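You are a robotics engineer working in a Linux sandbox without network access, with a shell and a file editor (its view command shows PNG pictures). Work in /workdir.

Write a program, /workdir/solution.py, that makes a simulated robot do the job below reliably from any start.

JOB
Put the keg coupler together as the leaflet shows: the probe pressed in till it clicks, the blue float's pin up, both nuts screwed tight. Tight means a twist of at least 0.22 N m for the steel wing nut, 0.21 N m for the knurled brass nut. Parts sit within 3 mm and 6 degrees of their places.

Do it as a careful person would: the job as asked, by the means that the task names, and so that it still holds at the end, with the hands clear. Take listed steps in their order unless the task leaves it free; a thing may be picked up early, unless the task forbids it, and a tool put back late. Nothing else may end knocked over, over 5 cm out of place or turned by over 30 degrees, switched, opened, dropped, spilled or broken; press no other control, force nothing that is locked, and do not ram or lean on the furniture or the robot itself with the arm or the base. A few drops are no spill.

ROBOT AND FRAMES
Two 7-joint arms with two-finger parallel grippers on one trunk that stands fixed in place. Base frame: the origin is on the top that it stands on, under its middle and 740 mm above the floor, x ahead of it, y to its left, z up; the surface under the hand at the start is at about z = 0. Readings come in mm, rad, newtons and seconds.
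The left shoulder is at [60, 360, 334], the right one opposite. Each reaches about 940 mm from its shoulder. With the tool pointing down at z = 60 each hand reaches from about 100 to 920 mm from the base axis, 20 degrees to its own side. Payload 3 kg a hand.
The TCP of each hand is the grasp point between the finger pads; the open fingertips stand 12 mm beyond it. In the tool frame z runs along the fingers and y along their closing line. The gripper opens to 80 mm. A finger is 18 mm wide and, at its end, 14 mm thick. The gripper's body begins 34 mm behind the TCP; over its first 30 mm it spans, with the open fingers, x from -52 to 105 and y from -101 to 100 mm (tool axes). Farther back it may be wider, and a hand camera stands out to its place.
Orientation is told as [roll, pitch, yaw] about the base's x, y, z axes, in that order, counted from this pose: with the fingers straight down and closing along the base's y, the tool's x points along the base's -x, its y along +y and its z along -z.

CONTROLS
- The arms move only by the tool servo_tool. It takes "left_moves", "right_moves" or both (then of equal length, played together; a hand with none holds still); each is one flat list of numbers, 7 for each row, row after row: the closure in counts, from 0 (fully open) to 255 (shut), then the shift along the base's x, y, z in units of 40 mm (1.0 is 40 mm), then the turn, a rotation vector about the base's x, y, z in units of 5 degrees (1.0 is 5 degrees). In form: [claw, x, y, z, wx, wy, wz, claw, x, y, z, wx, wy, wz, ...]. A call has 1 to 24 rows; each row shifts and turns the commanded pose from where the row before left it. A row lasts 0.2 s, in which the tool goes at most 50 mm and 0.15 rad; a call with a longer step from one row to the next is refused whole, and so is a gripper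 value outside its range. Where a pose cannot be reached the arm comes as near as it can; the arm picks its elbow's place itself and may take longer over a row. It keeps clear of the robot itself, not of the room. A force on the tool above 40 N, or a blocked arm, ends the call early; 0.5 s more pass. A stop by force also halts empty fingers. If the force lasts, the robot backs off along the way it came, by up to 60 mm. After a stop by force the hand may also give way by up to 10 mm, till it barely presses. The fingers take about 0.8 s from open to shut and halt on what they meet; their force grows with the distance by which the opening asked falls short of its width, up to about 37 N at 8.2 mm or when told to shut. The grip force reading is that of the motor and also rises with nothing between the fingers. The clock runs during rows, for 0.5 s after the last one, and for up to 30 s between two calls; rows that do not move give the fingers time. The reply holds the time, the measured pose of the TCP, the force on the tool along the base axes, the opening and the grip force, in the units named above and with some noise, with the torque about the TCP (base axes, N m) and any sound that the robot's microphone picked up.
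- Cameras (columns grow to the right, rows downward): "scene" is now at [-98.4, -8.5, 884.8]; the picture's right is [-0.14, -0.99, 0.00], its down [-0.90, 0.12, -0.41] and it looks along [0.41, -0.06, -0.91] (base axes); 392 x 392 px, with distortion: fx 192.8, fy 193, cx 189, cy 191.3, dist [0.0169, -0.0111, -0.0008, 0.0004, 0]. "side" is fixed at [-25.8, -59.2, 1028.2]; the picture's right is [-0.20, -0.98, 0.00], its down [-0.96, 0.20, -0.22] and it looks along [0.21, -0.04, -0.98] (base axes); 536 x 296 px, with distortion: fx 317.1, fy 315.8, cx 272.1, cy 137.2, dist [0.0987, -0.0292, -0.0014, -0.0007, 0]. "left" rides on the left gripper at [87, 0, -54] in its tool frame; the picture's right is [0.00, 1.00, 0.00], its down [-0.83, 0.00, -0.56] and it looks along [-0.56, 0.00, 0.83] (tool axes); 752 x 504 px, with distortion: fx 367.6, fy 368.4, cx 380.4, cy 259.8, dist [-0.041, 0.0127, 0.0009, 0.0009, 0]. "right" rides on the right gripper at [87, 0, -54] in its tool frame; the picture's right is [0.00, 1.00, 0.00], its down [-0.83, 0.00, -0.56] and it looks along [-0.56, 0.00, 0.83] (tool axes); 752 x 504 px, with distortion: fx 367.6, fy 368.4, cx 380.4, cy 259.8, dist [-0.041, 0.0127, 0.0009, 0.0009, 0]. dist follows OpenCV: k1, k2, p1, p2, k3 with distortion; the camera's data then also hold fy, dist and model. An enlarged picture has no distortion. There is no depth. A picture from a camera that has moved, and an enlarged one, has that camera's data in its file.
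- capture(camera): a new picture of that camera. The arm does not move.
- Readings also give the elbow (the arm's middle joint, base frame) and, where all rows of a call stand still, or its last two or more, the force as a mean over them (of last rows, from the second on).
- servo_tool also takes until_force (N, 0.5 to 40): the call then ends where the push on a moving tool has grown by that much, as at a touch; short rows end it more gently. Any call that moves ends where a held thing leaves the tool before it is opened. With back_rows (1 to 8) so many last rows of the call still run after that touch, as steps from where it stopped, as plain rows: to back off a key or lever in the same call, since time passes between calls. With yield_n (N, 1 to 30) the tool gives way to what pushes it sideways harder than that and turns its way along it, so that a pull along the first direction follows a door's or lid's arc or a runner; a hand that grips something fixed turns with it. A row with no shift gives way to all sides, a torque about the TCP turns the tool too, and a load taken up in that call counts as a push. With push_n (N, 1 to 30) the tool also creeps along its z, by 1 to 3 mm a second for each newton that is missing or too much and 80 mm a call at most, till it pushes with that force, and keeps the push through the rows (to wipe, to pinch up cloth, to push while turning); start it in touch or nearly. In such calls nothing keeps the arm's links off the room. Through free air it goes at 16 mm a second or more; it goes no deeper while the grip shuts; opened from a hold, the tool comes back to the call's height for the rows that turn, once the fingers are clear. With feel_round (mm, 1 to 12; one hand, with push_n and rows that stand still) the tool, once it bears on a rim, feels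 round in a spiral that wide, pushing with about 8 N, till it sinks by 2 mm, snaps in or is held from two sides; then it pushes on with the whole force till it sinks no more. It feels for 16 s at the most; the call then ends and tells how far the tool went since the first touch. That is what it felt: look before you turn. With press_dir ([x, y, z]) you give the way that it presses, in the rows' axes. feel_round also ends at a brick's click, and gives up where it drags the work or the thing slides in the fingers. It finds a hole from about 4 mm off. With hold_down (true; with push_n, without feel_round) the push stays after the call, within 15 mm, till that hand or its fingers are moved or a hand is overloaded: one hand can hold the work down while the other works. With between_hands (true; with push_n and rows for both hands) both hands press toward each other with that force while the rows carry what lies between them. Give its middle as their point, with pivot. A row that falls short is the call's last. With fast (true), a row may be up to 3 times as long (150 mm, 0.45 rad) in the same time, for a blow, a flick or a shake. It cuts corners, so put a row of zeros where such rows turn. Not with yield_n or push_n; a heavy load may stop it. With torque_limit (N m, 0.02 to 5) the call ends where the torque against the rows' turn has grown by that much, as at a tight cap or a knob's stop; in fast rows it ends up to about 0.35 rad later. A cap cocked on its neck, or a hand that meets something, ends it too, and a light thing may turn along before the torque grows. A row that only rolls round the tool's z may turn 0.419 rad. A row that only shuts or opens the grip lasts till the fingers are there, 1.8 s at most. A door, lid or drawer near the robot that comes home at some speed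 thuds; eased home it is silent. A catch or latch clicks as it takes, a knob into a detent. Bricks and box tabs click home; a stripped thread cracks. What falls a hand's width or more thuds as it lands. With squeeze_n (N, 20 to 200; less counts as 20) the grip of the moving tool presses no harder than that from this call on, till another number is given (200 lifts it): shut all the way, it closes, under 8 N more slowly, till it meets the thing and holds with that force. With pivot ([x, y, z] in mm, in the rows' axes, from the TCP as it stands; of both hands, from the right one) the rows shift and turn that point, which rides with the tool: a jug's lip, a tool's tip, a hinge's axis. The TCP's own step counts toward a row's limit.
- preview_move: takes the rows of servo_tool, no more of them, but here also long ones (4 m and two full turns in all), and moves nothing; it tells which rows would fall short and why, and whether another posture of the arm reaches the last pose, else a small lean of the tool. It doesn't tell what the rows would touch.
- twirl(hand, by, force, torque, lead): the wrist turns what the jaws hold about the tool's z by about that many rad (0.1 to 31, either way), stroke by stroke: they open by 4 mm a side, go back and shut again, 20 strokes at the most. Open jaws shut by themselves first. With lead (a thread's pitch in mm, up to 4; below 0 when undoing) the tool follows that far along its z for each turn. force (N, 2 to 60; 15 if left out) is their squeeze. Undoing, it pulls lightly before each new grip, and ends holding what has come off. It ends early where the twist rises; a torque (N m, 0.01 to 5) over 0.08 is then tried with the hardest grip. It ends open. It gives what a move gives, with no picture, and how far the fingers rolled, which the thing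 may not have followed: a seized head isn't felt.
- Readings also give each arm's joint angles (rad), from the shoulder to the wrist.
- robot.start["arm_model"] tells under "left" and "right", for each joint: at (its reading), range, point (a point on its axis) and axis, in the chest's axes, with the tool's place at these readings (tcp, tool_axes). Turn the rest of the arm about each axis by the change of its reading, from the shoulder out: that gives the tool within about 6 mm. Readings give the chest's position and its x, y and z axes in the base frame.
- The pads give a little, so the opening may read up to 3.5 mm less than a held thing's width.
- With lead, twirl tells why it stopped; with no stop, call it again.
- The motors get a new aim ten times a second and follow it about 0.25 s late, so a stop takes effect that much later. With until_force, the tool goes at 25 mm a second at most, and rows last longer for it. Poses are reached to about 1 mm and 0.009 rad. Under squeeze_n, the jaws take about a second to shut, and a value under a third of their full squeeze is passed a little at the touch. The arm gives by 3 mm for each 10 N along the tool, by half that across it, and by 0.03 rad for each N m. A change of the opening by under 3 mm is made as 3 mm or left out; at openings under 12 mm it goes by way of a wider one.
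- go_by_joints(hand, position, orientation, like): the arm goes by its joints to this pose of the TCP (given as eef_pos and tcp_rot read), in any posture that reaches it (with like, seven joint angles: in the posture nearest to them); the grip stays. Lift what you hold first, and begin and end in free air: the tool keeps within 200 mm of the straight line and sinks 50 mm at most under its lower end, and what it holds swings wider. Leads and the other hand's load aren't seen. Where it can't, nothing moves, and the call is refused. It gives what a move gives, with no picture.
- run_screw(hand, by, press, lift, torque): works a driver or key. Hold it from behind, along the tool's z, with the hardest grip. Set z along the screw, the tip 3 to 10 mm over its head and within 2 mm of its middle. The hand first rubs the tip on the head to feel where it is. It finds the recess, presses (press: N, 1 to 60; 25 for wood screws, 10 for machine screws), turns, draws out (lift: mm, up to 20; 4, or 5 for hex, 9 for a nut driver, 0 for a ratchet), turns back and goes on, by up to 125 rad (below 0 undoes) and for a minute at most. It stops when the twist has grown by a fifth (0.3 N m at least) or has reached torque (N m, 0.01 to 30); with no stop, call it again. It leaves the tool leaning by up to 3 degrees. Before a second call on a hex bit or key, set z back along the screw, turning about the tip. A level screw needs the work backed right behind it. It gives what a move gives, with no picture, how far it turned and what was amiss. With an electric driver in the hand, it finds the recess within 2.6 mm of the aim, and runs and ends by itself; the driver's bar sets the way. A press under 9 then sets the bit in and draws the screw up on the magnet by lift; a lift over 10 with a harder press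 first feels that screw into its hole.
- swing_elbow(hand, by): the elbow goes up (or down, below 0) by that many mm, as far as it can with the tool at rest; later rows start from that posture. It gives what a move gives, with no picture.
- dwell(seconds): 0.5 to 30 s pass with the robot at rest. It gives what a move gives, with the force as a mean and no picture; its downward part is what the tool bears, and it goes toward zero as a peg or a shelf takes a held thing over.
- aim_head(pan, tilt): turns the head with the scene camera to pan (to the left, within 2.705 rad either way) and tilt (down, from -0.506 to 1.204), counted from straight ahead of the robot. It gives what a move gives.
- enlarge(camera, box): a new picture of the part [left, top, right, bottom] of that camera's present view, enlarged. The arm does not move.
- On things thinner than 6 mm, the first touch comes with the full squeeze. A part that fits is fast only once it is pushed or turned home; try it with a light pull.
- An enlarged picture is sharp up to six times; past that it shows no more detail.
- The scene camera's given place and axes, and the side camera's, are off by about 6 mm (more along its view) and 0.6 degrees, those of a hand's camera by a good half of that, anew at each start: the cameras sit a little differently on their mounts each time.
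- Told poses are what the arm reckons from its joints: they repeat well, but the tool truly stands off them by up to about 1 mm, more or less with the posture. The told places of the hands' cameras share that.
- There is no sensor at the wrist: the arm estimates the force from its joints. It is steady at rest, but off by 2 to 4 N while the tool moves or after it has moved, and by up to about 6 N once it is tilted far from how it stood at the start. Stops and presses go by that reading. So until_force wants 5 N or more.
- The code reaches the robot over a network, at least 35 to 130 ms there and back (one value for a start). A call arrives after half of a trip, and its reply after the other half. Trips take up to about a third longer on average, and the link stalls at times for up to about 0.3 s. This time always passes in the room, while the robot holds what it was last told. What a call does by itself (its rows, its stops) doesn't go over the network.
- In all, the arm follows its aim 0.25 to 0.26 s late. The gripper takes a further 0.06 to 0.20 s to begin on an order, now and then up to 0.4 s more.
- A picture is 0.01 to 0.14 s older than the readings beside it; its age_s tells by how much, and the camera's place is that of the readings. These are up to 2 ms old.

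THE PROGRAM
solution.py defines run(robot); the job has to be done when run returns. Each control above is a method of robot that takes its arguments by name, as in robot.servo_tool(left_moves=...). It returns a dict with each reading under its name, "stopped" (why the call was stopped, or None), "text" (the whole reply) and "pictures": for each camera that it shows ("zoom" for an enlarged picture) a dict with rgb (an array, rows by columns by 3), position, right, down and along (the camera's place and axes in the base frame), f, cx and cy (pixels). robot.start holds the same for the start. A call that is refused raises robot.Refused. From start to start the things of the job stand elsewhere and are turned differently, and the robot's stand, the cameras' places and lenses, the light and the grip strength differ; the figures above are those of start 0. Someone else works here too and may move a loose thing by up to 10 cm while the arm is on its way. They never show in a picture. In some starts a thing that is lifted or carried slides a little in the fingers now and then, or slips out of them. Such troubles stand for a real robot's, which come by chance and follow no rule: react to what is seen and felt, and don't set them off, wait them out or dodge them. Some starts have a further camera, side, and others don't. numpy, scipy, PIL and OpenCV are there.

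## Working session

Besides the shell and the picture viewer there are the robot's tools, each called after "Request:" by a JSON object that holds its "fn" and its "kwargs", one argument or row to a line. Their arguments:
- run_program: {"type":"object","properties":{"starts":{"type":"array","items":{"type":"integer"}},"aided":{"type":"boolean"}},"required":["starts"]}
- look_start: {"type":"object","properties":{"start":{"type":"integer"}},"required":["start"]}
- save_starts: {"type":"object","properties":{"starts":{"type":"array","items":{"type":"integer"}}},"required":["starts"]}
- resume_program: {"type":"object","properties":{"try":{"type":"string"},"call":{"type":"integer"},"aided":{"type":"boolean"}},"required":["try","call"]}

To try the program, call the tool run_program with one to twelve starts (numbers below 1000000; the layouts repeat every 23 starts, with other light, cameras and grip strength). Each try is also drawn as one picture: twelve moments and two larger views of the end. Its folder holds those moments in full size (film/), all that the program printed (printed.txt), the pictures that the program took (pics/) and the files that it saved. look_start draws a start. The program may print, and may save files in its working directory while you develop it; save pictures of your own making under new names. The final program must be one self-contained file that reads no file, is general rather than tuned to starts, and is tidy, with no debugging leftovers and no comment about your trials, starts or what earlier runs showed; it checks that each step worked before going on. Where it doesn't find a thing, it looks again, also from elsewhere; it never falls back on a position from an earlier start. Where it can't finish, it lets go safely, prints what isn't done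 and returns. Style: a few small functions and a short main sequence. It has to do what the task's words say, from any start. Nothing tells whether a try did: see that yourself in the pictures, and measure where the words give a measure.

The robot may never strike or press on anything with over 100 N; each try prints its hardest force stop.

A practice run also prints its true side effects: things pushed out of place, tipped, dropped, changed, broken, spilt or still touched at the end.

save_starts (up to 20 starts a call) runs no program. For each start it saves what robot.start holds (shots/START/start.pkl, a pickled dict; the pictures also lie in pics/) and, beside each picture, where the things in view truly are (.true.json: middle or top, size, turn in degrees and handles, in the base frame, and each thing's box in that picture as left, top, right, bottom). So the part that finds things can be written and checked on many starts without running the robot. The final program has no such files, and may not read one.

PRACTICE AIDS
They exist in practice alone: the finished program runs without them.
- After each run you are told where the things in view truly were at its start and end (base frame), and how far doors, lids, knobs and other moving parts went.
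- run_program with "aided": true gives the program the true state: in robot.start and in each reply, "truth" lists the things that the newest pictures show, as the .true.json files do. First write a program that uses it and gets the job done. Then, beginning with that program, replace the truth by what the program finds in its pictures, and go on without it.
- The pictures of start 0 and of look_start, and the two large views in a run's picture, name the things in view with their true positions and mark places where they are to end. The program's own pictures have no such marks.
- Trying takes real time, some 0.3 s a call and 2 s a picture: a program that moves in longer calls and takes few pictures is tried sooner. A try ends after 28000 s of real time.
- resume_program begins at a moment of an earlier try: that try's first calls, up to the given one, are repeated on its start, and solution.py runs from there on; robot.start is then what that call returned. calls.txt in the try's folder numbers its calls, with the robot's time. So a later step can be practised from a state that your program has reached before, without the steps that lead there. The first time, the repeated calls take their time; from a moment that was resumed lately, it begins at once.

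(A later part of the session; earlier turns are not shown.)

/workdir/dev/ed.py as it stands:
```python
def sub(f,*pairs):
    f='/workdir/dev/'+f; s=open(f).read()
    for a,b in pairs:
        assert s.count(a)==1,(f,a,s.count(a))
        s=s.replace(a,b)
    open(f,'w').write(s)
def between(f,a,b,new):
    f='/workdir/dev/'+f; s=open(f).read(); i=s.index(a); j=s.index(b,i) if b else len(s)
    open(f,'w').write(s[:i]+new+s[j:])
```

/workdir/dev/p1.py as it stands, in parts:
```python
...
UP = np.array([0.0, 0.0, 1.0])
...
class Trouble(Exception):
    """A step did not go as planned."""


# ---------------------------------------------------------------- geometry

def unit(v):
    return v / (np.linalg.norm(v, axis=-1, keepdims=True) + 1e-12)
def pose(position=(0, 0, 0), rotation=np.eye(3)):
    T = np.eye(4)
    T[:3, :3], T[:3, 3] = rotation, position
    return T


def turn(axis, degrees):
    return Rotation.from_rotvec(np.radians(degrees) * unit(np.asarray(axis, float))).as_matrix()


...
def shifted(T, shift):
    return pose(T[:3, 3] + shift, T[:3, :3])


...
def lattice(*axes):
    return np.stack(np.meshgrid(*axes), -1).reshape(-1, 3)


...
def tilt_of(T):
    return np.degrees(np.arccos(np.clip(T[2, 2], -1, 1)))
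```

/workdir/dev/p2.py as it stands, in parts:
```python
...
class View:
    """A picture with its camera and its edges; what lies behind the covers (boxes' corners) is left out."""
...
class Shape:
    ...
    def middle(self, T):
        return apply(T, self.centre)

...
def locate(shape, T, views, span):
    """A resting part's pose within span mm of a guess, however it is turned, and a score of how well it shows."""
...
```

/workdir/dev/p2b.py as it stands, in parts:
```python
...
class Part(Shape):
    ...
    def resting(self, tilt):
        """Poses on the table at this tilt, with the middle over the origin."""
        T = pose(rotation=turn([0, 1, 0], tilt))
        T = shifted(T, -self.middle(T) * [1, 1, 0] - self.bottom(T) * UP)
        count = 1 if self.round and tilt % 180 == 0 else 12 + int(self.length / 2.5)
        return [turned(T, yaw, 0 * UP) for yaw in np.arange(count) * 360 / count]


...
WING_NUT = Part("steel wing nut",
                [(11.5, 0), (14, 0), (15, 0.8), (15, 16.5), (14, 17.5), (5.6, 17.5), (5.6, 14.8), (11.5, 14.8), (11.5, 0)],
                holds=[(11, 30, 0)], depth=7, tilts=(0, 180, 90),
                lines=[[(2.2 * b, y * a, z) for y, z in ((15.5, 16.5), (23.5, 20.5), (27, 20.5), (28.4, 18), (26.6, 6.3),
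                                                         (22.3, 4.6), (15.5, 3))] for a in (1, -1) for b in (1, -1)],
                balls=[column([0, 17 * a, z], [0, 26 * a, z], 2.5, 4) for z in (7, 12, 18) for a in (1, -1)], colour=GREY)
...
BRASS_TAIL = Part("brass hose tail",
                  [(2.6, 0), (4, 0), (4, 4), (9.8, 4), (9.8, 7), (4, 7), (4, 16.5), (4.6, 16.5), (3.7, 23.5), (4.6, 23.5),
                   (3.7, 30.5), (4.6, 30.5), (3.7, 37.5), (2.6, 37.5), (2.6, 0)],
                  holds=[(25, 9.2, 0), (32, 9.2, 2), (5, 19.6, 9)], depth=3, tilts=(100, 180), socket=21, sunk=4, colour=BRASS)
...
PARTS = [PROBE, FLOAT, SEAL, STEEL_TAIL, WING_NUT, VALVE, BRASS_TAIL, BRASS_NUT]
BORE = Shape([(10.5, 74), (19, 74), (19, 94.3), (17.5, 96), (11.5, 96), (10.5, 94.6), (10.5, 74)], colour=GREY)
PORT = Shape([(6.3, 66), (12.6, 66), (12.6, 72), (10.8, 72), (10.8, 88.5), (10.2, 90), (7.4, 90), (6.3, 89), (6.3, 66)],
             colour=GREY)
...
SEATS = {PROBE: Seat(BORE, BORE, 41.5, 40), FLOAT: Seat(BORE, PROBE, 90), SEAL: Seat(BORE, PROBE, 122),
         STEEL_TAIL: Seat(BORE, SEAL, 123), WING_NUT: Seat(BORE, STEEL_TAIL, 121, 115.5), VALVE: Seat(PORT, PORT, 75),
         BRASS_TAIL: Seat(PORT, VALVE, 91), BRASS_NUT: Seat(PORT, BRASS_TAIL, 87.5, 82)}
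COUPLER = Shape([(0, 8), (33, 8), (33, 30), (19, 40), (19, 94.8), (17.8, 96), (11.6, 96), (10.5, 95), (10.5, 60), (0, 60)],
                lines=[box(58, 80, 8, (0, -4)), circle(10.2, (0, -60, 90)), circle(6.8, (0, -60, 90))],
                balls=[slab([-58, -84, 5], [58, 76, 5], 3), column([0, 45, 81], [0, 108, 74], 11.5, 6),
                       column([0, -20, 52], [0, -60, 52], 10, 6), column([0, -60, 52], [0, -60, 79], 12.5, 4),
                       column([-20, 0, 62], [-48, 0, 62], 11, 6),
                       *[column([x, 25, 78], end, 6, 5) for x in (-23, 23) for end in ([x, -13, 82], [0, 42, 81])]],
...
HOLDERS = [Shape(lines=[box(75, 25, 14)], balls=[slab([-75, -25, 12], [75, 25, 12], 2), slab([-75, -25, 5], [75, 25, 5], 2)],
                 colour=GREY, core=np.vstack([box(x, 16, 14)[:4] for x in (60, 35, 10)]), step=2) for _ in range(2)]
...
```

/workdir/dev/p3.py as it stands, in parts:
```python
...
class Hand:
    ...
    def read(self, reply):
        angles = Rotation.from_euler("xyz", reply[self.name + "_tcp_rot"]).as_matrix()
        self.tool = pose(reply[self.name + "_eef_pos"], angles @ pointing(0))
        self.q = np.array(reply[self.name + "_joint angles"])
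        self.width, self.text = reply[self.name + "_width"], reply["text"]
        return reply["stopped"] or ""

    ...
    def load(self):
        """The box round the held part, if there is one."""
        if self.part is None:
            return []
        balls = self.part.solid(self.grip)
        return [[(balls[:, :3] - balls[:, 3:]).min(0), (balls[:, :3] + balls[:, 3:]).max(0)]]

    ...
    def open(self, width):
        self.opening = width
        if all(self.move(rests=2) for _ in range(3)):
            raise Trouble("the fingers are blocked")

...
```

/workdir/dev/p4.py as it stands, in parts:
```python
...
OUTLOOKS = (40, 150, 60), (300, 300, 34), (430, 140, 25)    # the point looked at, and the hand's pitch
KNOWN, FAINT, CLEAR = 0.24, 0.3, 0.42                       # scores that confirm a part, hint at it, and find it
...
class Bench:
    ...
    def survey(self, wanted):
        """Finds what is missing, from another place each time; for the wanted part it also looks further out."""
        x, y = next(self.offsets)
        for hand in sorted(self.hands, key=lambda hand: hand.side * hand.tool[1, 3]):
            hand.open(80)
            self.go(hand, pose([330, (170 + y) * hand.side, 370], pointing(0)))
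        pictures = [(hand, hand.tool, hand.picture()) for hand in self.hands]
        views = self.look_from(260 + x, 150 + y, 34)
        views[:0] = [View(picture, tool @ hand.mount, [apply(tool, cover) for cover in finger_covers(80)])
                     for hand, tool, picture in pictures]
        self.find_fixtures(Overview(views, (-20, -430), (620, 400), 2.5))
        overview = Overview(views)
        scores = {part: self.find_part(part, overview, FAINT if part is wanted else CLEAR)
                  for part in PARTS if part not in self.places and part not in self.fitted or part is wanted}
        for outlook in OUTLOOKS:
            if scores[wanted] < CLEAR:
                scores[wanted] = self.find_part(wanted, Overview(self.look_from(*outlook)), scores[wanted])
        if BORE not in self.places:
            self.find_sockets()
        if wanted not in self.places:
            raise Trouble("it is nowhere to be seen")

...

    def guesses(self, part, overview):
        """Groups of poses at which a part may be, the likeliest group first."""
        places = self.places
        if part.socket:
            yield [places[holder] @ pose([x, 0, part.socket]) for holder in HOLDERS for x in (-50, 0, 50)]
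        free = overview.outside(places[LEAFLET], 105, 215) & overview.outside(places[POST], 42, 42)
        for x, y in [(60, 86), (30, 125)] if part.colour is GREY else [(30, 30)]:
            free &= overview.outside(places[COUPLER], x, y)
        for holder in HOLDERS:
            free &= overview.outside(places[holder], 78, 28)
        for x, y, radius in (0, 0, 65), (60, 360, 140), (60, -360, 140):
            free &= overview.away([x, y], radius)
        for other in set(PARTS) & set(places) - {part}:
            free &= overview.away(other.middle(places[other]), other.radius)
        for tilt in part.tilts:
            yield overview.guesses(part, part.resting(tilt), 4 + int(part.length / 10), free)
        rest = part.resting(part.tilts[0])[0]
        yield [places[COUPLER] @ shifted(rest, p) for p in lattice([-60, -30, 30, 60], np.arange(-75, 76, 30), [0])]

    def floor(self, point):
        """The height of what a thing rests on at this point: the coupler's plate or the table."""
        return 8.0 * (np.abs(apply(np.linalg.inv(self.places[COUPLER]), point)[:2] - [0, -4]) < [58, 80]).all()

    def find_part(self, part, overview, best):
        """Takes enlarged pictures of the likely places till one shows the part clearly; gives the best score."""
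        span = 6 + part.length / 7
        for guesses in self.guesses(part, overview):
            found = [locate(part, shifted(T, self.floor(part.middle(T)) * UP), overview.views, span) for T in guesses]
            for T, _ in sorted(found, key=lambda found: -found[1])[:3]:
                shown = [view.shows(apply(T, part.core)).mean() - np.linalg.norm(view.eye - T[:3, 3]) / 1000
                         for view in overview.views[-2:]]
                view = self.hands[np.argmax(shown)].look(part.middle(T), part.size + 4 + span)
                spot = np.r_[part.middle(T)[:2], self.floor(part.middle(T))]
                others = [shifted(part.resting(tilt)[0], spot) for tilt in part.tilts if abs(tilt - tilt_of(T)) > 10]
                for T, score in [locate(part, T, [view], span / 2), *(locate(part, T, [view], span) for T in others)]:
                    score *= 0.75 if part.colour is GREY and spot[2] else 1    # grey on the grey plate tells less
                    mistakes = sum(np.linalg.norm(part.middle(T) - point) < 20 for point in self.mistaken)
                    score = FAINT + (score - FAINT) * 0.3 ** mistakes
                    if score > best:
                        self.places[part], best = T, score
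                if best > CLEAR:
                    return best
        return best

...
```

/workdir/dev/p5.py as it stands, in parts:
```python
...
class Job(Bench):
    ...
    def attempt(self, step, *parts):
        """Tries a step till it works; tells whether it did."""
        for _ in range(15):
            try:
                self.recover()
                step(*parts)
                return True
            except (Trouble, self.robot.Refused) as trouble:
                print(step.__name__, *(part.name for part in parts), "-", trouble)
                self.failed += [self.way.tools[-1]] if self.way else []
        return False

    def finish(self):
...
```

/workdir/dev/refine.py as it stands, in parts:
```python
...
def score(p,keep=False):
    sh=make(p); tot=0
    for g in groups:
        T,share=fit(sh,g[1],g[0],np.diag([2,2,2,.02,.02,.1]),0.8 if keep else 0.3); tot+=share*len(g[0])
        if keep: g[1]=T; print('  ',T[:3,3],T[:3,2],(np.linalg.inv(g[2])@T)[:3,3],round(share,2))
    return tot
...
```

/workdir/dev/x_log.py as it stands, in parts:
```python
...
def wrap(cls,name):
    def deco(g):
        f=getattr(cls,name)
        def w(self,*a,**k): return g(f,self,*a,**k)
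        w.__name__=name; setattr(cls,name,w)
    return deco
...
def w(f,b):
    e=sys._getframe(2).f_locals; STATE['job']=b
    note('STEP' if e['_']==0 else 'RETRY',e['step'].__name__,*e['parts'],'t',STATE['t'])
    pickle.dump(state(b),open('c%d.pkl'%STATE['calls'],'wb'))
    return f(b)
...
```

Request:
{"fn": "run_program", "kwargs": {
  "starts": [168,169,170,171,172,173,174,175,176,177,178,179]
}}

```text
start 168: the program ran to its end; ended at 1114 s after 757 calls; force stops 0; side effects: none; picture: runs/045_start168/film.png
truly, at the start (base frame, mm): black seal middle [169.0, 92.0, 28.0], turned 121.0 degrees; steel hose tail middle [301.0, -280.0, 43.0], turned 121.0 degrees; red gas valve middle [249.0, -154.0, 10.0], turned 1.0 degrees; brass hose tail middle [326.0, -323.0, 39.0], turned 121.0 degrees; steel probe middle [368.0, 109.0, 13.0], turned 47.0 degrees; steel wing nut middle [266.0, 109.0, 10.0], turned 118.0 degrees; knurled brass nut middle [443.0, -70.0, 10.0], turned -7.0 degrees; leaflet middle [602.0, -258.0, 133.0], turned -85.0 degrees; gas parts holder middle [301.0, -280.0, 17.0], turned -59.0 degrees
truly, at the end (base frame, mm): blue check float middle [330.0, -50.0, 103.0], turned 63.0 degrees; black seal middle [330.0, -50.0, 124.0], turned 38.0 degrees; steel hose tail middle [330.0, -50.0, 144.0], turned -179.0 degrees; red gas valve middle [330.0, -110.0, 85.0], turned 42.0 degrees; brass hose tail middle [330.0, -110.0, 109.0], turned -172.0 degrees; steel probe middle [330.0, -50.0, 82.0], turned 122.0 degrees; steel wing nut middle [330.0, -50.0, 125.0], turned 52.0 degrees; knurled brass nut middle [330.0, -110.0, 92.0], turned -40.0 degrees
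Done.

start 169: the program ran to its end; ended at 1257 s after 806 calls; force stops 0; side effects: none; picture: runs/045_start169/film.png
truly, at the start (base frame, mm): blue check float middle [137.0, 36.0, 13.0], turned -111.0 degrees; black seal middle [199.0, 127.0, 28.0], turned 72.0 degrees; steel hose tail middle [359.0, -299.0, 43.0], turned 119.0 degrees; red gas valve middle [378.0, -9.0, 18.0], turned -157.0 degrees; brass hose tail middle [383.0, -343.0, 39.0], turned 119.0 degrees; steel probe middle [387.0, 104.0, 13.0], turned 114.0 degrees; steel wing nut middle [433.0, -77.0, 10.0], turned -12.0 degrees; knurled brass nut middle [201.0, -109.0, 10.0], turned -119.0 degrees; black linen tray middle [440.0, -660.0, 18.0], turned -90.0 degrees; leaflet middle [593.0, -257.0, 133.0], turned -91.0 degrees; gas parts holder middle [359.0, -299.0, 17.0], turned -61.0 degrees; yellow tea towel middle [209.0, -726.0, 25.0], its own corners [[202.0, -689.0, 1.0], [239.0, -615.0, 13.0], [174.0, -676.0, 1.0], [172.0, -875.0, 1.0]], 21% lying open
truly, at the end (base frame, mm): blue check float middle [330.0, -49.0, 103.0], turned -147.0 degrees; black seal middle [330.0, -50.0, 124.0], turned -35.0 degrees; steel hose tail middle [329.0, -51.0, 144.0], turned 169.0 degrees; red gas valve middle [330.0, -110.0, 85.0], turned 80.0 degrees; brass hose tail middle [330.0, -110.0, 109.0], turned 88.0 degrees; steel probe middle [330.0, -50.0, 82.0], turned 124.0 degrees; steel wing nut middle [330.0, -50.0, 126.0], turned -45.0 degrees; knurled brass nut middle [330.0, -110.0, 92.0], turned -138.0 degrees
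mount steel hose tail - stopped in row 3 (left hand): the held thing left the tool; the commanded pose is now the measured one
Done.

start 170: the program ran to its end; ended at 4793 s after 1788 calls; force stops 0; side effects: none; picture: runs/045_start170/film.png
truly, at the start (base frame, mm): blue check float middle [437.0, 80.0, 13.0], turned 148.0 degrees; black seal middle [233.0, 118.0, 28.0], turned 125.0 degrees; steel hose tail middle [244.0, -240.0, 43.0], turned 57.0 degrees; red gas valve middle [244.0, 27.0, 10.0], turned 73.0 degrees; brass hose tail middle [217.0, -282.0, 39.0], turned 57.0 degrees; steel probe middle [112.0, 186.0, 13.0], turned -139.0 degrees; steel wing nut middle [469.0, 244.0, 10.0], turned 155.0 degrees; knurled brass nut middle [408.0, -190.0, 10.0], turned 70.0 degrees; leaflet middle [603.0, -251.0, 133.0], turned -85.0 degrees; gas parts holder middle [244.0, -240.0, 17.0], turned -123.0 degrees; beer parts holder middle [204.0, 159.0, 16.0], turned -55.0 degrees
truly, at the end (base frame, mm): blue check float middle [380.0, -50.0, 103.0], turned 135.0 degrees; black seal middle [380.0, -50.0, 124.0], turned -24.0 degrees; steel hose tail middle [380.0, -50.0, 144.0], turned 67.0 degrees; red gas valve middle [380.0, -110.0, 85.0], turned -8.0 degrees; brass hose tail middle [237.0, -314.0, 16.0], turned -11.0 degrees; steel probe middle [380.0, -50.0, 82.0], turned -154.0 degrees; steel wing nut middle [380.0, -50.0, 126.0], turned -97.0 degrees; knurled brass nut middle [408.0, -190.0, 10.0], turned 70.0 degrees
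mount steel hose tail - stopped in row 3 (left hand): the held thing left the tool; the commanded pose is now the measured one
mount steel wing nut - the right arm was stopped on its way
mount steel wing nut - the left arm was stopped on its way
mount steel wing nut - the left arm was stopped on its way
mount brass hose tail - stopped in row 3 (left hand): the held thing left the tool; the commanded pose is now the measured one
mount brass hose tail - it is nowhere to be seen
mount brass hose tail - it is nowhere to be seen
mount brass hose tail - it is nowhere to be seen
mount brass hose tail - it is nowhere to be seen
mount brass hose tail - it is nowhere to be seen
mount brass hose tail - it is nowhere to be seen
mount brass hose tail - it is nowhere to be seen
mount brass hose tail - it is nowhere to be seen
mount brass hose tail - it is nowhere to be seen
mount brass hose tail - it is nowhere to be seen
mount brass hose tail - it is nowhere to be seen
mount brass hose tail - it is nowhere to be seen
mount brass hose tail - it is nowhere to be seen
mount brass hose tail - it is nowhere to be seen
Not done: mount brass hose tail, mount knurled brass nut, tighten knurled brass nut

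start 171: the program ran to its end; ended at 1329 s after 883 calls; force stops 0; side effects: none; picture: runs/045_start171/film.png
truly, at the start (base frame, mm): blue check float middle [348.0, 229.0, 13.0], turned -35.0 degrees; black seal middle [291.0, 112.0, 28.0], turned 99.0 degrees; steel hose tail middle [313.0, -246.0, 43.0], turned 100.0 degrees; red gas valve middle [164.0, -267.0, 10.0], turned 53.0 degrees; brass hose tail middle [322.0, -295.0, 39.0], turned 100.0 degrees; steel probe middle [247.0, -62.0, 15.0], turned 151.0 degrees; steel wing nut middle [158.0, 106.0, 10.0], turned 70.0 degrees; knurled brass nut middle [399.0, -222.0, 10.0], turned -76.0 degrees; leaflet middle [549.0, -259.0, 133.0], turned -93.0 degrees; beer parts holder middle [284.0, 161.0, 16.0], turned -81.0 degrees; gas parts holder middle [313.0, -246.0, 17.0], turned -80.0 degrees
truly, at the end (base frame, mm): blue check float middle [330.0, -50.0, 103.0], turned -61.0 degrees; black seal middle [330.0, -50.0, 124.0], turned 79.0 degrees; steel hose tail middle [330.0, -51.0, 144.0], turned 111.0 degrees; red gas valve middle [330.0, -110.0, 85.0], turned -61.0 degrees; brass hose tail middle [330.0, -110.0, 109.0], turned -135.0 degrees; steel probe middle [330.0, -50.0, 82.0], turned -45.0 degrees; steel wing nut middle [330.0, -50.0, 126.0], turned -73.0 degrees; knurled brass nut middle [330.0, -110.0, 92.0], turned -135.0 degrees
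mount blue float - the right arm was stopped on its way
mount steel wing nut - it is not where it was
Done.

start 172: the program ran to its end; ended at 1209 s after 815 calls; force stops 0; side effects: none; picture: runs/045_start172/film.png
truly, at the start (base frame, mm): steel hose tail middle [154.0, -195.0, 43.0], turned 97.0 degrees; red gas valve middle [179.0, 0.0, 10.0], turned -177.0 degrees; brass hose tail middle [160.0, -245.0, 39.0], turned 97.0 degrees; steel probe middle [82.0, 135.0, 13.0], turned -113.0 degrees; steel wing nut middle [335.0, 181.0, 10.0], turned -64.0 degrees; knurled brass nut middle [334.0, -250.0, 10.0], turned 119.0 degrees; leaflet middle [527.0, -257.0, 133.0], turned -91.0 degrees
truly, at the end (base frame, mm): steel hose tail middle [330.0, -50.0, 144.0], turned 108.0 degrees; red gas valve middle [330.0, -110.0, 85.0], turned -140.0 degrees; brass hose tail middle [330.0, -110.0, 109.0], turned 104.0 degrees; steel probe middle [330.0, -50.0, 82.0], turned 119.0 degrees; steel wing nut middle [330.0, -50.0, 126.0], turned -75.0 degrees; knurled brass nut middle [330.0, -110.0, 92.0], turned 111.0 degrees
mount knurled brass nut - it is not where it was
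Done.

start 173: the program ran to its end; ended at 1698 s after 1052 calls; force stops 0; side effects: none; picture: runs/045_start173/film.png
truly, at the start (base frame, mm): blue check float middle [199.0, 74.0, 13.0], turned 96.0 degrees; black seal middle [279.0, 110.0, 28.0], turned 76.0 degrees; steel hose tail middle [352.0, -313.0, 43.0], turned 80.0 degrees; red gas valve middle [419.0, -5.0, 10.0], turned 123.0 degrees; brass hose tail middle [344.0, -362.0, 39.0], turned 80.0 degrees; steel probe middle [141.0, -14.0, 13.0], turned 171.0 degrees; steel wing nut middle [409.0, 201.0, 10.0], turned -32.0 degrees; knurled brass nut middle [197.0, -57.0, 10.0], turned -89.0 degrees; leaflet middle [594.0, -251.0, 133.0], turned -99.0 degrees; gas parts holder middle [352.0, -313.0, 17.0], turned -100.0 degrees; beer parts holder middle [291.0, 158.0, 16.0], turned -104.0 degrees; black linen tray middle [440.0, -660.0, 18.0], turned -90.0 degrees
truly, at the end (base frame, mm): blue check float middle [330.0, -50.0, 103.0], turned 48.0 degrees; black seal middle [330.0, -50.0, 124.0], turned 50.0 degrees; steel hose tail middle [331.0, -50.0, 144.0], turned 79.0 degrees; red gas valve middle [330.0, -110.0, 85.0], turned 88.0 degrees; brass hose tail middle [330.0, -111.0, 109.0], turned -168.0 degrees; steel probe middle [330.0, -50.0, 82.0], turned -35.0 degrees; steel wing nut middle [330.0, -50.0, 125.0], turned -110.0 degrees; knurled brass nut middle [330.0, -110.0, 92.0], turned -94.0 degrees
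mount steel wing nut - the right arm was stopped on its way
mount brass hose tail - stopped in row 3 (left hand): the held thing left the tool; the commanded pose is now the measured one
mount brass hose tail - it is not where it was
Done.

start 174: the program ran to its end; ended at 1113 s after 702 calls; force stops 0; side effects: none; picture: runs/045_start174/film.png
truly, at the start (base frame, mm): steel hose tail middle [349.0, -314.0, 43.0], turned 109.0 degrees; red gas valve middle [254.0, 62.0, 10.0], turned -29.0 degrees; brass hose tail middle [366.0, -361.0, 39.0], turned 109.0 degrees; steel probe middle [188.0, -88.0, 13.0], turned -155.0 degrees; steel wing nut middle [282.0, 256.0, 10.0], turned 113.0 degrees; knurled brass nut middle [261.0, -88.0, 10.0], turned -69.0 degrees; leaflet middle [670.0, -246.0, 133.0], turned -92.0 degrees; gas parts holder middle [349.0, -314.0, 17.0], turned -71.0 degrees; beer parts holder middle [420.0, 224.0, 16.0], turned -57.0 degrees
truly, at the end (base frame, mm): blue check float middle [380.0, -49.0, 103.0], turned -85.0 degrees; black seal middle [380.0, -50.0, 124.0], turned 139.0 degrees; steel hose tail middle [380.0, -50.0, 144.0], turned 152.0 degrees; red gas valve middle [380.0, -109.0, 85.0], turned -31.0 degrees; brass hose tail middle [380.0, -110.0, 109.0], turned 179.0 degrees; steel probe middle [380.0, -50.0, 82.0], turned -145.0 degrees; steel wing nut middle [380.0, -50.0, 126.0], turned 45.0 degrees; knurled brass nut middle [380.0, -110.0, 92.0], turned -130.0 degrees
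Done.

start 175: the program ran to its end; ended at 1208 s after 807 calls; force stops 0; side effects: none; picture: runs/045_start175/film.png
truly, at the start (base frame, mm): blue check float middle [317.0, 307.0, 13.0], turned 172.0 degrees; black seal middle [248.0, 139.0, 28.0], turned 108.0 degrees; steel hose tail middle [214.0, -195.0, 43.0], turned 114.0 degrees; red gas valve middle [331.0, -323.0, 10.0], turned -122.0 degrees; brass hose tail middle [234.0, -241.0, 39.0], turned 114.0 degrees; steel probe middle [393.0, 141.0, 13.0], turned 104.0 degrees; steel wing nut middle [208.0, 39.0, 10.0], turned 68.0 degrees; knurled brass nut middle [360.0, -256.0, 10.0], turned -40.0 degrees; leaflet middle [586.0, -259.0, 133.0], turned -88.0 degrees; gas parts holder middle [214.0, -195.0, 17.0], turned -66.0 degrees
truly, at the end (base frame, mm): blue check float middle [329.0, -50.0, 103.0], turned 145.0 degrees; black seal middle [330.0, -50.0, 124.0], turned 88.0 degrees; steel hose tail middle [329.0, -50.0, 144.0], turned 138.0 degrees; red gas valve middle [330.0, -110.0, 85.0], turned -114.0 degrees; brass hose tail middle [330.0, -110.0, 109.0], turned 157.0 degrees; steel probe middle [330.0, -50.0, 82.0], turned -65.0 degrees; steel wing nut middle [330.0, -50.0, 125.0], turned -25.0 degrees; knurled brass nut middle [330.0, -110.0, 92.0], turned -88.0 degrees
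mount steel hose tail - it is not where it was
Done.

start 176: the program ran to its end; ended at 3054 s after 1409 calls; force stops 0; side effects: none; picture: runs/045_start176/film.png
truly, at the start (base frame, mm): blue check float middle [381.0, 113.0, 13.0], turned 179.0 degrees; black seal middle [232.0, 186.0, 28.0], turned 81.0 degrees; steel hose tail middle [286.0, -316.0, 43.0], turned 102.0 degrees; red gas valve middle [397.0, -267.0, 10.0], turned -14.0 degrees; brass hose tail middle [296.0, -365.0, 39.0], turned 102.0 degrees; steel probe middle [333.0, 221.0, 13.0], turned 175.0 degrees; steel wing nut middle [163.0, 35.0, 10.0], turned -46.0 degrees; knurled brass nut middle [406.0, -130.0, 10.0], turned 87.0 degrees; leaflet middle [558.0, -243.0, 133.0], turned -88.0 degrees; gas parts holder middle [286.0, -316.0, 17.0], turned -78.0 degrees; black linen tray middle [440.0, -660.0, 18.0], turned -90.0 degrees
truly, at the end (base frame, mm): blue check float middle [330.0, -50.0, 103.0], turned 135.0 degrees; black seal middle [330.0, -50.0, 124.0], turned 91.0 degrees; steel hose tail middle [330.0, -50.0, 144.0], turned 110.0 degrees; red gas valve middle [330.0, -110.0, 85.0], turned -64.0 degrees; brass hose tail middle [330.0, -109.0, 109.0], turned 76.0 degrees; steel probe middle [330.0, -50.0, 82.0], turned -179.0 degrees; steel wing nut middle [330.0, -50.0, 125.0], turned 144.0 degrees; knurled brass nut middle [330.0, -110.0, 92.0], turned 114.0 degrees
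mount steel probe - the right arm was stopped on its way
mount steel wing nut - the right arm was stopped on its way
mount steel wing nut - stopped in row 3 (left hand): the held thing left the tool; the commanded pose is now the measured one
mount steel wing nut - the left arm was stopped on its way
mount steel wing nut - it is not in its place yet
mount steel wing nut - its place is unclear
mount steel wing nut - the left arm was stopped on its way
Done.

start 177: the program ran to its end; ended at 1078 s after 706 calls; force stops 0; side effects: none; picture: runs/045_start177/film.png
truly, at the start (base frame, mm): black seal middle [293.0, 184.0, 28.0], turned 81.0 degrees; steel hose tail middle [200.0, -247.0, 43.0], turned 103.0 degrees; red gas valve middle [298.0, -241.0, 10.0], turned 161.0 degrees; brass hose tail middle [212.0, -296.0, 39.0], turned 103.0 degrees; steel probe middle [261.0, 88.0, 13.0], turned -77.0 degrees; steel wing nut middle [165.0, 138.0, 10.0], turned -149.0 degrees; knurled brass nut middle [437.0, -40.0, 10.0], turned 180.0 degrees; leaflet middle [596.0, -237.0, 133.0], turned -87.0 degrees; beer parts holder middle [300.0, 233.0, 16.0], turned -99.0 degrees; black linen tray middle [440.0, -660.0, 18.0], turned -90.0 degrees
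truly, at the end (base frame, mm): blue check float middle [330.0, -50.0, 103.0], turned 2.0 degrees; black seal middle [330.0, -50.0, 124.0], turned 48.0 degrees; steel hose tail middle [329.0, -50.0, 144.0], turned 129.0 degrees; red gas valve middle [330.0, -109.0, 85.0], turned 179.0 degrees; brass hose tail middle [330.0, -110.0, 109.0], turned -3.0 degrees; steel probe middle [330.0, -50.0, 82.0], turned -28.0 degrees; steel wing nut middle [330.0, -50.0, 126.0], turned 131.0 degrees; knurled brass nut middle [330.0, -110.0, 92.0], turned 165.0 degrees
Done.

start 178: the program ran to its end; ended at 1788 s after 1155 calls; force stops 0; side effects: none; picture: runs/045_start178/film.png
truly, at the start (base frame, mm): black seal middle [259.0, 183.0, 28.0], turned 104.0 degrees; steel hose tail middle [130.0, -150.0, 43.0], turned 105.0 degrees; red gas valve middle [290.0, -235.0, 10.0], turned 149.0 degrees; brass hose tail middle [143.0, -199.0, 39.0], turned 105.0 degrees; steel probe middle [174.0, 206.0, 13.0], turned 56.0 degrees; steel wing nut middle [235.0, -193.0, 10.0], turned -116.0 degrees; knurled brass nut middle [337.0, -273.0, 10.0], turned 90.0 degrees; black linen tray middle [440.0, -660.0, 18.0], turned -90.0 degrees; leaflet middle [603.0, -253.0, 133.0], turned -82.0 degrees; beer parts holder middle [247.0, 232.0, 16.0], turned -76.0 degrees; yellow tea towel middle [209.0, -726.0, 25.0], its own corners [[202.0, -689.0, 1.0], [239.0, -615.0, 13.0], [174.0, -676.0, 1.0], [172.0, -875.0, 1.0]], 21% lying open
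truly, at the end (base frame, mm): black seal middle [330.0, -50.0, 124.0], turned 90.0 degrees; steel hose tail middle [330.0, -50.0, 144.0], turned 150.0 degrees; red gas valve middle [330.0, -110.0, 85.0], turned 109.0 degrees; brass hose tail middle [330.0, -110.0, 109.0], turned -8.0 degrees; steel probe middle [330.0, -50.0, 82.0], turned 26.0 degrees; steel wing nut middle [330.0, -50.0, 125.0], turned -129.0 degrees; knurled brass nut middle [330.0, -110.0, 92.0], turned 131.0 degrees
mount brass hose tail - stopped in row 3 (left hand): the held thing left the tool; the commanded pose is now the measured one
mount brass hose tail - stopped in row 3 (left hand): the held thing left the tool; the commanded pose is now the measured one
mount brass hose tail - the right arm was stopped on its way
mount brass hose tail - it does not go in
Done.

start 179: the program ran to its end; ended at 1140 s after 737 calls; force stops 0; side effects: none; picture: runs/045_start179/film.png
truly, at the start (base frame, mm): black seal middle [211.0, 151.0, 28.0], turned 76.0 degrees; steel hose tail middle [291.0, -301.0, 43.0], turned 96.0 degrees; red gas valve middle [374.0, -235.0, 10.0], turned -155.0 degrees; brass hose tail middle [296.0, -351.0, 39.0], turned 96.0 degrees; steel probe middle [436.0, 88.0, 13.0], turned 16.0 degrees; steel wing nut middle [20.0, 155.0, 10.0], turned 118.0 degrees; knurled brass nut middle [190.0, -89.0, 10.0], turned -172.0 degrees; leaflet middle [599.0, -235.0, 133.0], turned -87.0 degrees; gas parts holder middle [291.0, -301.0, 17.0], turned -84.0 degrees; beer parts holder middle [223.0, 200.0, 16.0], turned -104.0 degrees; black linen tray middle [440.0, -660.0, 18.0], turned -90.0 degrees
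truly, at the end (base frame, mm): blue check float middle [330.0, -49.0, 103.0], turned -150.0 degrees; black seal middle [330.0, -50.0, 124.0], turned 51.0 degrees; steel hose tail middle [330.0, -50.0, 144.0], turned 130.0 degrees; red gas valve middle [330.0, -110.0, 85.0], turned -118.0 degrees; brass hose tail middle [330.0, -109.0, 109.0], turned 116.0 degrees; steel probe middle [330.0, -50.0, 82.0], turned 4.0 degrees; steel wing nut middle [330.0, -50.0, 126.0], turned -162.0 degrees; knurled brass nut middle [330.0, -110.0, 92.0], turned -135.0 degrees
Done.
```

```bash
cd /workdir/runs; ls -ld --time-style=+%H:%M 045_start*/film.png | awk '{print $6,$7}'; ls 045_start170/pics | wc -l; ls 045_start170/pics | tail -8; grep -n -c . 045_start170/calls.txt; cat 045_start170/pics/$(ls 045_start170/pics | grep json | tail -1) | head -c 900
```

```text
00:00 045_start168/film.png
00:00 045_start169/film.png
00:00 045_start170/film.png
00:00 045_start171/film.png
00:00 045_start172/film.png
00:00 045_start173/film.png
00:00 045_start174/film.png
00:00 045_start175/film.png
00:00 045_start176/film.png
00:00 045_start177/film.png
00:00 045_start178/film.png
00:00 045_start179/film.png
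1968
996_zoom.json
996_zoom.png
997_zoom.json
997_zoom.png
998_zoom.json
998_zoom.png
999_zoom.json
999_zoom.png
1788
{"position": [198.4, -209.3, 419.9], "right": [0.0024, 1.0, -0.004], "down": [1.0, -0.0024, 0.007], "along": [0.007, -0.004, -1.0], "f": 2170.5, "cx": 908.0, "cy": 125.8, "age_s": 0.037}
```

View /workdir/runs/045_start170/film.png

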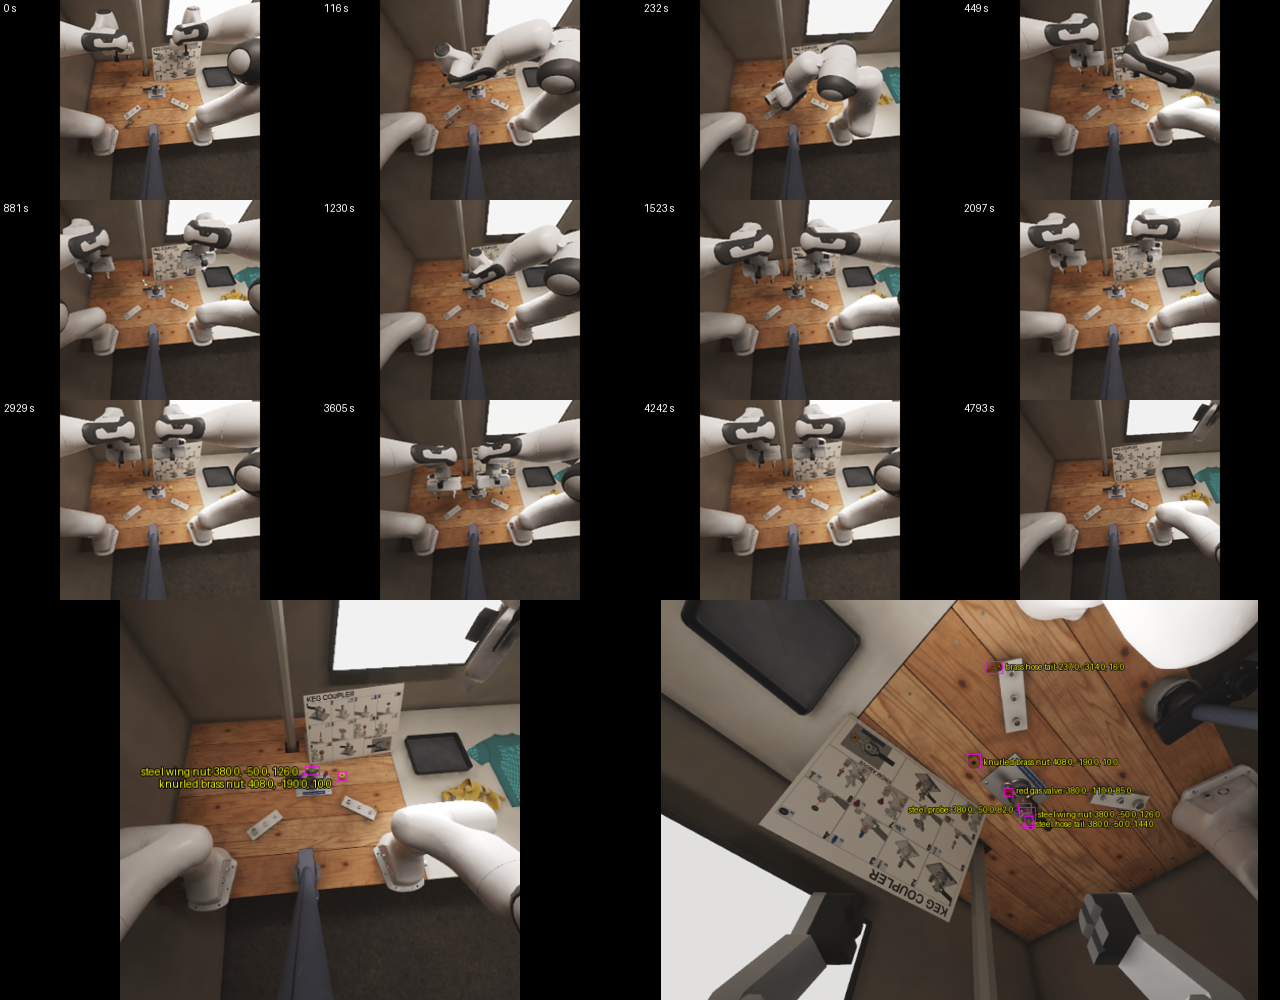

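```bash
cd /workdir/runs/045_start170/pics; python3 - <<'E'
import json,glob,numpy as np
from PIL import Image
hits=[]
for f in sorted(glob.glob('*_zoom.json'),key=lambda f:int(f.split('_')[0])):
    c=json.load(open(f)); d=np.array([237,-314,16])-c['position']; z=d@c['along']
    u,v=c['cx']+c['f']*(d@c['right'])/z,c['cy']+c['f']*(d@c['down'])/z
    if abs(u-376)<150 and abs(v-252)<120 and int(f.split('_')[0])>150: hits.append(f)
print(len(hits),hits[:30])
ims=[Image.open(h.replace('json','png')).resize((500,335)) for h in hits[::max(len(hits)//6,1)][:6]]
M=Image.new('RGB',(1500,670))
for i,im in enumerate(ims): M.paste(im,(i%3*500,i//3*335))
M.save('/tmp/m.png')
E
ls | grep -E "left|right" | grep png | sort -n | sed -n '20,60p' | tr '\n' ' '; sed -n 1,30p /workdir/dev/logs.py | cut -c1-200
```

```text
81 ['852_zoom.json', '880_zoom.json', '883_zoom.json', '897_zoom.json', '900_zoom.json', '922_zoom.json', '955_zoom.json', '958_zoom.json', '972_zoom.json', '974_zoom.json', '996_zoom.json', '997_zoom.json', '999_zoom.json', '1000_zoom.json', '1029_zoom.json', '1031_zoom.json', '1032_zoom.json', '1046_zoom.json', '1048_zoom.json', '1070_zoom.json', '1075_zoom.json', '1102_zoom.json', '1104_zoom.json', '1105_zoom.json', '1119_zoom.json', '1122_zoom.json', '1176_zoom.json', '1179_zoom.json', '1193_zoom.json', '1196_zoom.json']
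500_right.png 556_left.png 557_right.png 561_left.png 562_right.png 610_left.png 611_right.png 614_left.png 615_right.png 837_left.png 838_right.png 841_left.png 842_right.png 858_left.png 859_right.png 874_left.png 875_right.png 891_left.png 892_right.png 912_left.png 913_right.png 917_left.png 918_right.png 933_left.png 934_right.png 950_left.png 951_right.png 966_left.png 967_right.png 987_left.png 988_right.png 991_left.png 992_right.png 1007_left.png 1008_right.png 1024_left.png 1025_right.png 1040_left.png 1041_right.png 1060_left.png 1061_right.png exec(open('/workdir/dev/base.py').read())
import glob
class Refused(Exception): pass
def runlog(r): return pickle.load(open(sorted(glob.glob('/workdir/runs/%s*'%r))[0]+'/log.pkl','rb'))
def V(c):
    c=dict(c,rgb=cv2.imdecode(c['rgb'],1)) if c['rgb'].ndim<3 else c
    return View(c,c['tool']@c['mount'],[apply(c['tool'],k) for k in finger_covers(c['width'])])
```

View /tmp/m.png

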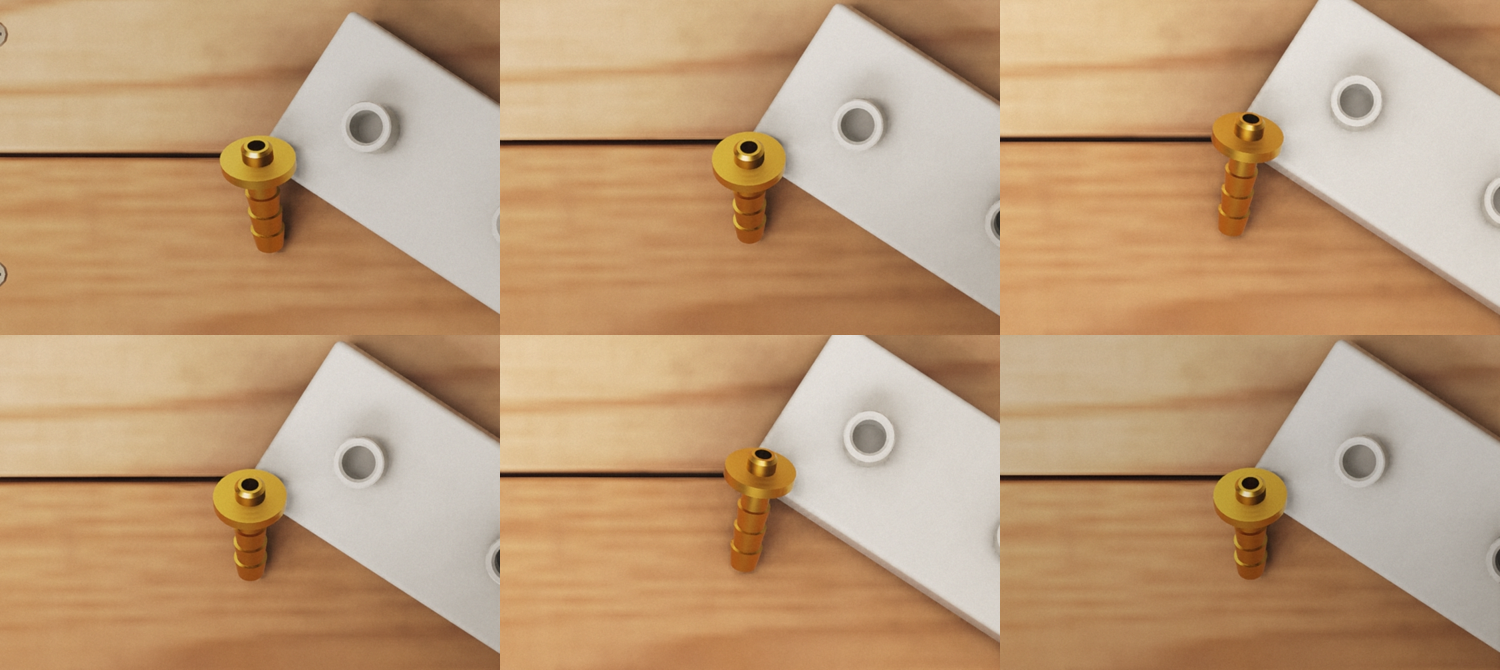

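```bash
cd /workdir/dev; cat > e_lean.py <<'E'
exec(open('/workdir/dev/base.py').read())
import json
from PIL import Image
def zoom(n):
    d='/workdir/runs/045_start170/pics/%d_zoom'%n; c=json.load(open(d+'.json')); c['rgb']=np.array(Image.open(d+'.png').convert('RGB'))
    return View(c,pose(c['position'],np.array([c['right'],c['down'],c['along']]).T))
p=BRASS_TAIL; span=6+p.length/7
for n in (852,996,1029,1102):
    v=zoom(n); t=time.time(); out=[]
    for z in (0,14):
      for tilt in (100,180,30,50,70,115,130,145,160):
        T,s=locate(p,shifted(p.resting(tilt)[0],[234,-312,z]),[v],span); out.append('%d/%d>%d:%.2f z%.0f'%(tilt,z,tilt_of(T),s,p.middle(T)[2]))
    print(n,round(time.time()-t,1),' '.join(out))
E
cat base.py | head; OMP_NUM_THREADS=1 python3 e_lean.py
```

```text
import pickle,time,sys,numpy as np
sys.path.insert(0,'/workdir/dev')
from mont import mont
exec(''.join(open('/workdir/dev/'+f).read() for f in ('p1.py','p2.py','p2b.py','p3.py')))
np.set_printoptions(precision=2,suppress=True,linewidth=200)
def told(c):
    return pose(c['position'],Rotation.from_matrix(np.stack([c['right'],c['down'],c['along']],1)).as_matrix())
def load(s): return pickle.load(open(f'/workdir/data/{s}.pkl','rb'))
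def get(d,cam,tag): return [c for c in d['log'] if c['cam']==cam and c['tag']==tag]
def draw(view,items,gain=1.0,scale=1,rot=True,text=None):
852 12.9 100/0>100:0.21 z8 180/0>180:0.17 z19 30/0>30:0.25 z18 50/0>52:0.32 z17 70/0>68:0.28 z14 115/0>115:0.25 z11 130/0>133:0.62 z13 145/0>140:0.35 z19 160/0>158:0.29 z19 100/14>100:0.18 z22 180/14>180:0.16 z33 30/14>30:0.25 z32 50/14>47:0.30 z31 70/14>69:0.22 z29 115/14>115:0.23 z25 130/14>134:0.47 z26 145/14>141:0.34 z31 160/14>159:0.25 z33
996 15.1 100/0>99:0.17 z8 180/0>180:0.21 z19 30/0>29:0.26 z18 50/0>48:0.27 z17 70/0>70:0.19 z15 115/0>115:0.25 z11 130/0>133:0.56 z13 145/0>142:0.34 z16 160/0>160:0.30 z19 100/14>99:0.17 z21 180/14>180:0.18 z33 30/14>29:0.29 z33 50/14>51:0.24 z31 70/14>69:0.18 z28 115/14>116:0.26 z24 130/14>134:0.42 z27 145/14>145:0.28 z31 160/14>159:0.29 z33
1029 11.8 100/0>100:0.18 z7 180/0>180:0.23 z19 30/0>30:0.23 z19 50/0>48:0.28 z17 70/0>68:0.26 z14 115/0>116:0.27 z11 130/0>133:0.62 z11 145/0>142:0.38 z18 160/0>159:0.29 z19 100/14>99:0.17 z22 180/14>180:0.26 z33 30/14>30:0.25 z32 50/14>48:0.27 z31 70/14>67:0.32 z28 115/14>115:0.25 z25 130/14>133:0.36 z27 145/14>144:0.34 z31 160/14>160:0.28 z33
1102 11.8 100/0>99:0.17 z8 180/0>180:0.21 z19 30/0>30:0.24 z18 50/0>48:0.27 z17 70/0>68:0.29 z13 115/0>115:0.26 z11 130/0>133:0.63 z11 145/0>142:0.39 z18 160/0>159:0.20 z19 100/14>100:0.16 z21 180/14>180:0.21 z33 30/14>32:0.25 z32 50/14>48:0.27 z31 70/14>67:0.31 z29 115/14>115:0.20 z25 130/14>133:0.37 z28 145/14>145:0.32 z31 160/14>159:0.18 z33
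```

```bash
cd /workdir/dev; python3 - <<'E'
from ed import sub
sub('p1.py',('''    """A step did not go as planned."""
''','''    """A step did not go as planned."""


class Lost(Trouble):
    """A search for a part was in vain."""
'''))
sub('p4.py',
("""        for outlook in OUTLOOKS:
""","""        if scores[wanted] < CLEAR:
            scores[wanted] = self.find_part(wanted, overview, scores[wanted], propped=True)
        for outlook in OUTLOOKS:
"""),
('raise Trouble("it is nowhere to be seen")','raise Lost("it is nowhere to be seen")'),
("def guesses(self, part, overview):","def guesses(self, part, overview, propped):"),
("""np.arange(-75, 76, 30), [0])]
""","""np.arange(-75, 76, 30), [0])]
        if propped:
            tops = lattice(np.linspace(-62, 62, 6), [-12, 12], [14])
            yield [places[holder] @ shifted(rest, p) for holder in HOLDERS for p in tops]
"""),
('''    def find_part(self, part, overview, best):
        """Takes enlarged pictures of the likely places till one shows the part clearly; gives the best score."""
        span = 6 + part.length / 7
        for guesses in self.guesses(part, overview):
''','''    def find_part(self, part, overview, best, propped=False):
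        """Takes enlarged pictures of the likely places till one shows the part clearly; gives the best score.

        A propped part lies on a holder, or leans on something at any tilt.
        """
        span, things = 6 + part.length / 7, self.things(part)
        for guesses in self.guesses(part, overview, propped):
'''),
("""                others = [shifted(part.resting(tilt)[0], spot) for tilt in part.tilts if abs(tilt - tilt_of(T)) > 10]
""","""                leans = propped and (cdist([spot], things[:, :3]) - things[:, 3]).min() < part.size
                tilts = range(30, 151, 10) if leans else [tilt for tilt in part.tilts if abs(tilt - tilt_of(T)) > 10]
                others = [shifted(part.resting(tilt)[0], spot) for tilt in tilts]
"""))
sub('p5.py',
('''        """Tries a step till it works; tells whether it did."""
        for _ in range(15):
''','''        """Tries a step till it works; tells whether it did."""
        patience = 20
        while patience > 0:
'''),
("""                self.failed += [self.way.tools[-1]] if self.way else []
""","""                self.failed += [self.way.tools[-1]] if self.way else []
                patience -= 4 if isinstance(trouble, Lost) else 1
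"""))
sub('x_log.py',("e['_']==0","e['patience']==20"))
E
cat > x_170.py <<'E'

@wrap(Job,'__init__')
def w(f,b,robot):
    f(b,robot)
    S=pickle.load(open('/workdir/shots/170/start.pkl','rb'))
    for h in b.hands: h.lens=S['pictures'][h.name]
    b.places[COUPLER]=pose([380,-50,0]); b.places[BORE]=pose([380,-50,0]); b.places[PORT]=pose([380,-110,0])
    for p in PARTS[:6]:
        b.fitted.add(p); b.places[p]=shifted(b.places[SEATS[p].socket],(SEATS[p].home or SEATS[p].height)*UP)
    b.places[WING_NUT]=b.places[WING_NUT]@pose(rotation=turn(UP,-97+90))
@wrap(Job,'attempt')
def w(f,b,step,*parts):
    if step.__name__=='prepare' or parts and parts[0] is not BRASS_TAIL: return True
    return f(b,step,*parts)
E
./mk x_log.py x_170.py; sed -n 826,843p ../runs/045_start170/calls.txt
```

```text
826 1619.3 s enlarge
827 1638.1 s enlarge
828 1638.8 s enlarge
829 1639.4 s enlarge
830 1641.8 s go_by_joints
831 1643.0 s go_by_joints
832 1643.1 s capture
833 1643.2 s capture
834 1644.0 s enlarge
835 1644.7 s enlarge
836 1645.5 s enlarge
837 1656.8 s enlarge
838 1657.5 s enlarge
839 1658.2 s enlarge
840 1660.3 s enlarge
841 1661.0 s enlarge
842 1661.8 s enlarge
843 1686.2 s enlarge
```

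Request:
{"fn": "save_starts", "kwargs": {
  "starts": [170]
}}

```text
shots/170: start.pkl, pics/000_scene.true.json, pics/000_right.true.json, pics/000_left.true.json, pics/000_side.true.json
```

```bash
cd /workdir/runs; awk '$1>=735 && $1<=775 {printf "%s %s %s; ",$1,$2,$4}' 045_start170/calls.txt; echo; awk '$4=="capture" && $1>500 && $1<900 {printf "%s ",$1}' 045_start170/calls.txt
```

```text
735 1427.7 enlarge; 736 1430.5 servo_tool; 737 1430.7 enlarge; 738 1432.2 servo_tool; 739 1433.2 servo_tool; 740 1434.1 servo_tool; 741 1436.1 servo_tool; 742 1438.1 servo_tool; 743 1439.3 servo_tool; 744 1441.2 servo_tool; 745 1443.4 go_by_joints; 746 1445.1 go_by_joints; 747 1446.1 servo_tool; 748 1447.4 go_by_joints; 749 1449.4 go_by_joints; 750 1450.9 go_by_joints; 751 1451.9 servo_tool; 752 1452.0 enlarge; 753 1454.8 servo_tool; 754 1454.9 enlarge; 755 1457.9 servo_tool; 756 1459.8 servo_tool; 757 1460.7 servo_tool; 758 1463.1 servo_tool; 759 1464.6 go_by_joints; 760 1466.3 go_by_joints; 761 1467.3 servo_tool; 762 1467.4 enlarge; 763 1469.8 servo_tool; 764 1469.8 enlarge; 765 1472.3 servo_tool; 766 1473.6 servo_tool; 767 1475.4 servo_tool; 768 1476.8 servo_tool; 769 1478.0 servo_tool; 770 1478.7 servo_tool; 771 1480.0 servo_tool; 772 1480.9 servo_tool; 773 1481.9 servo_tool; 774 1482.9 servo_tool; 775 1484.6 servo_tool; 
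506 507 510 511 558 559 562 563 780 781 784 785 800 801 816 817 832 833 852 853 857 858 873 874 889 890 
```

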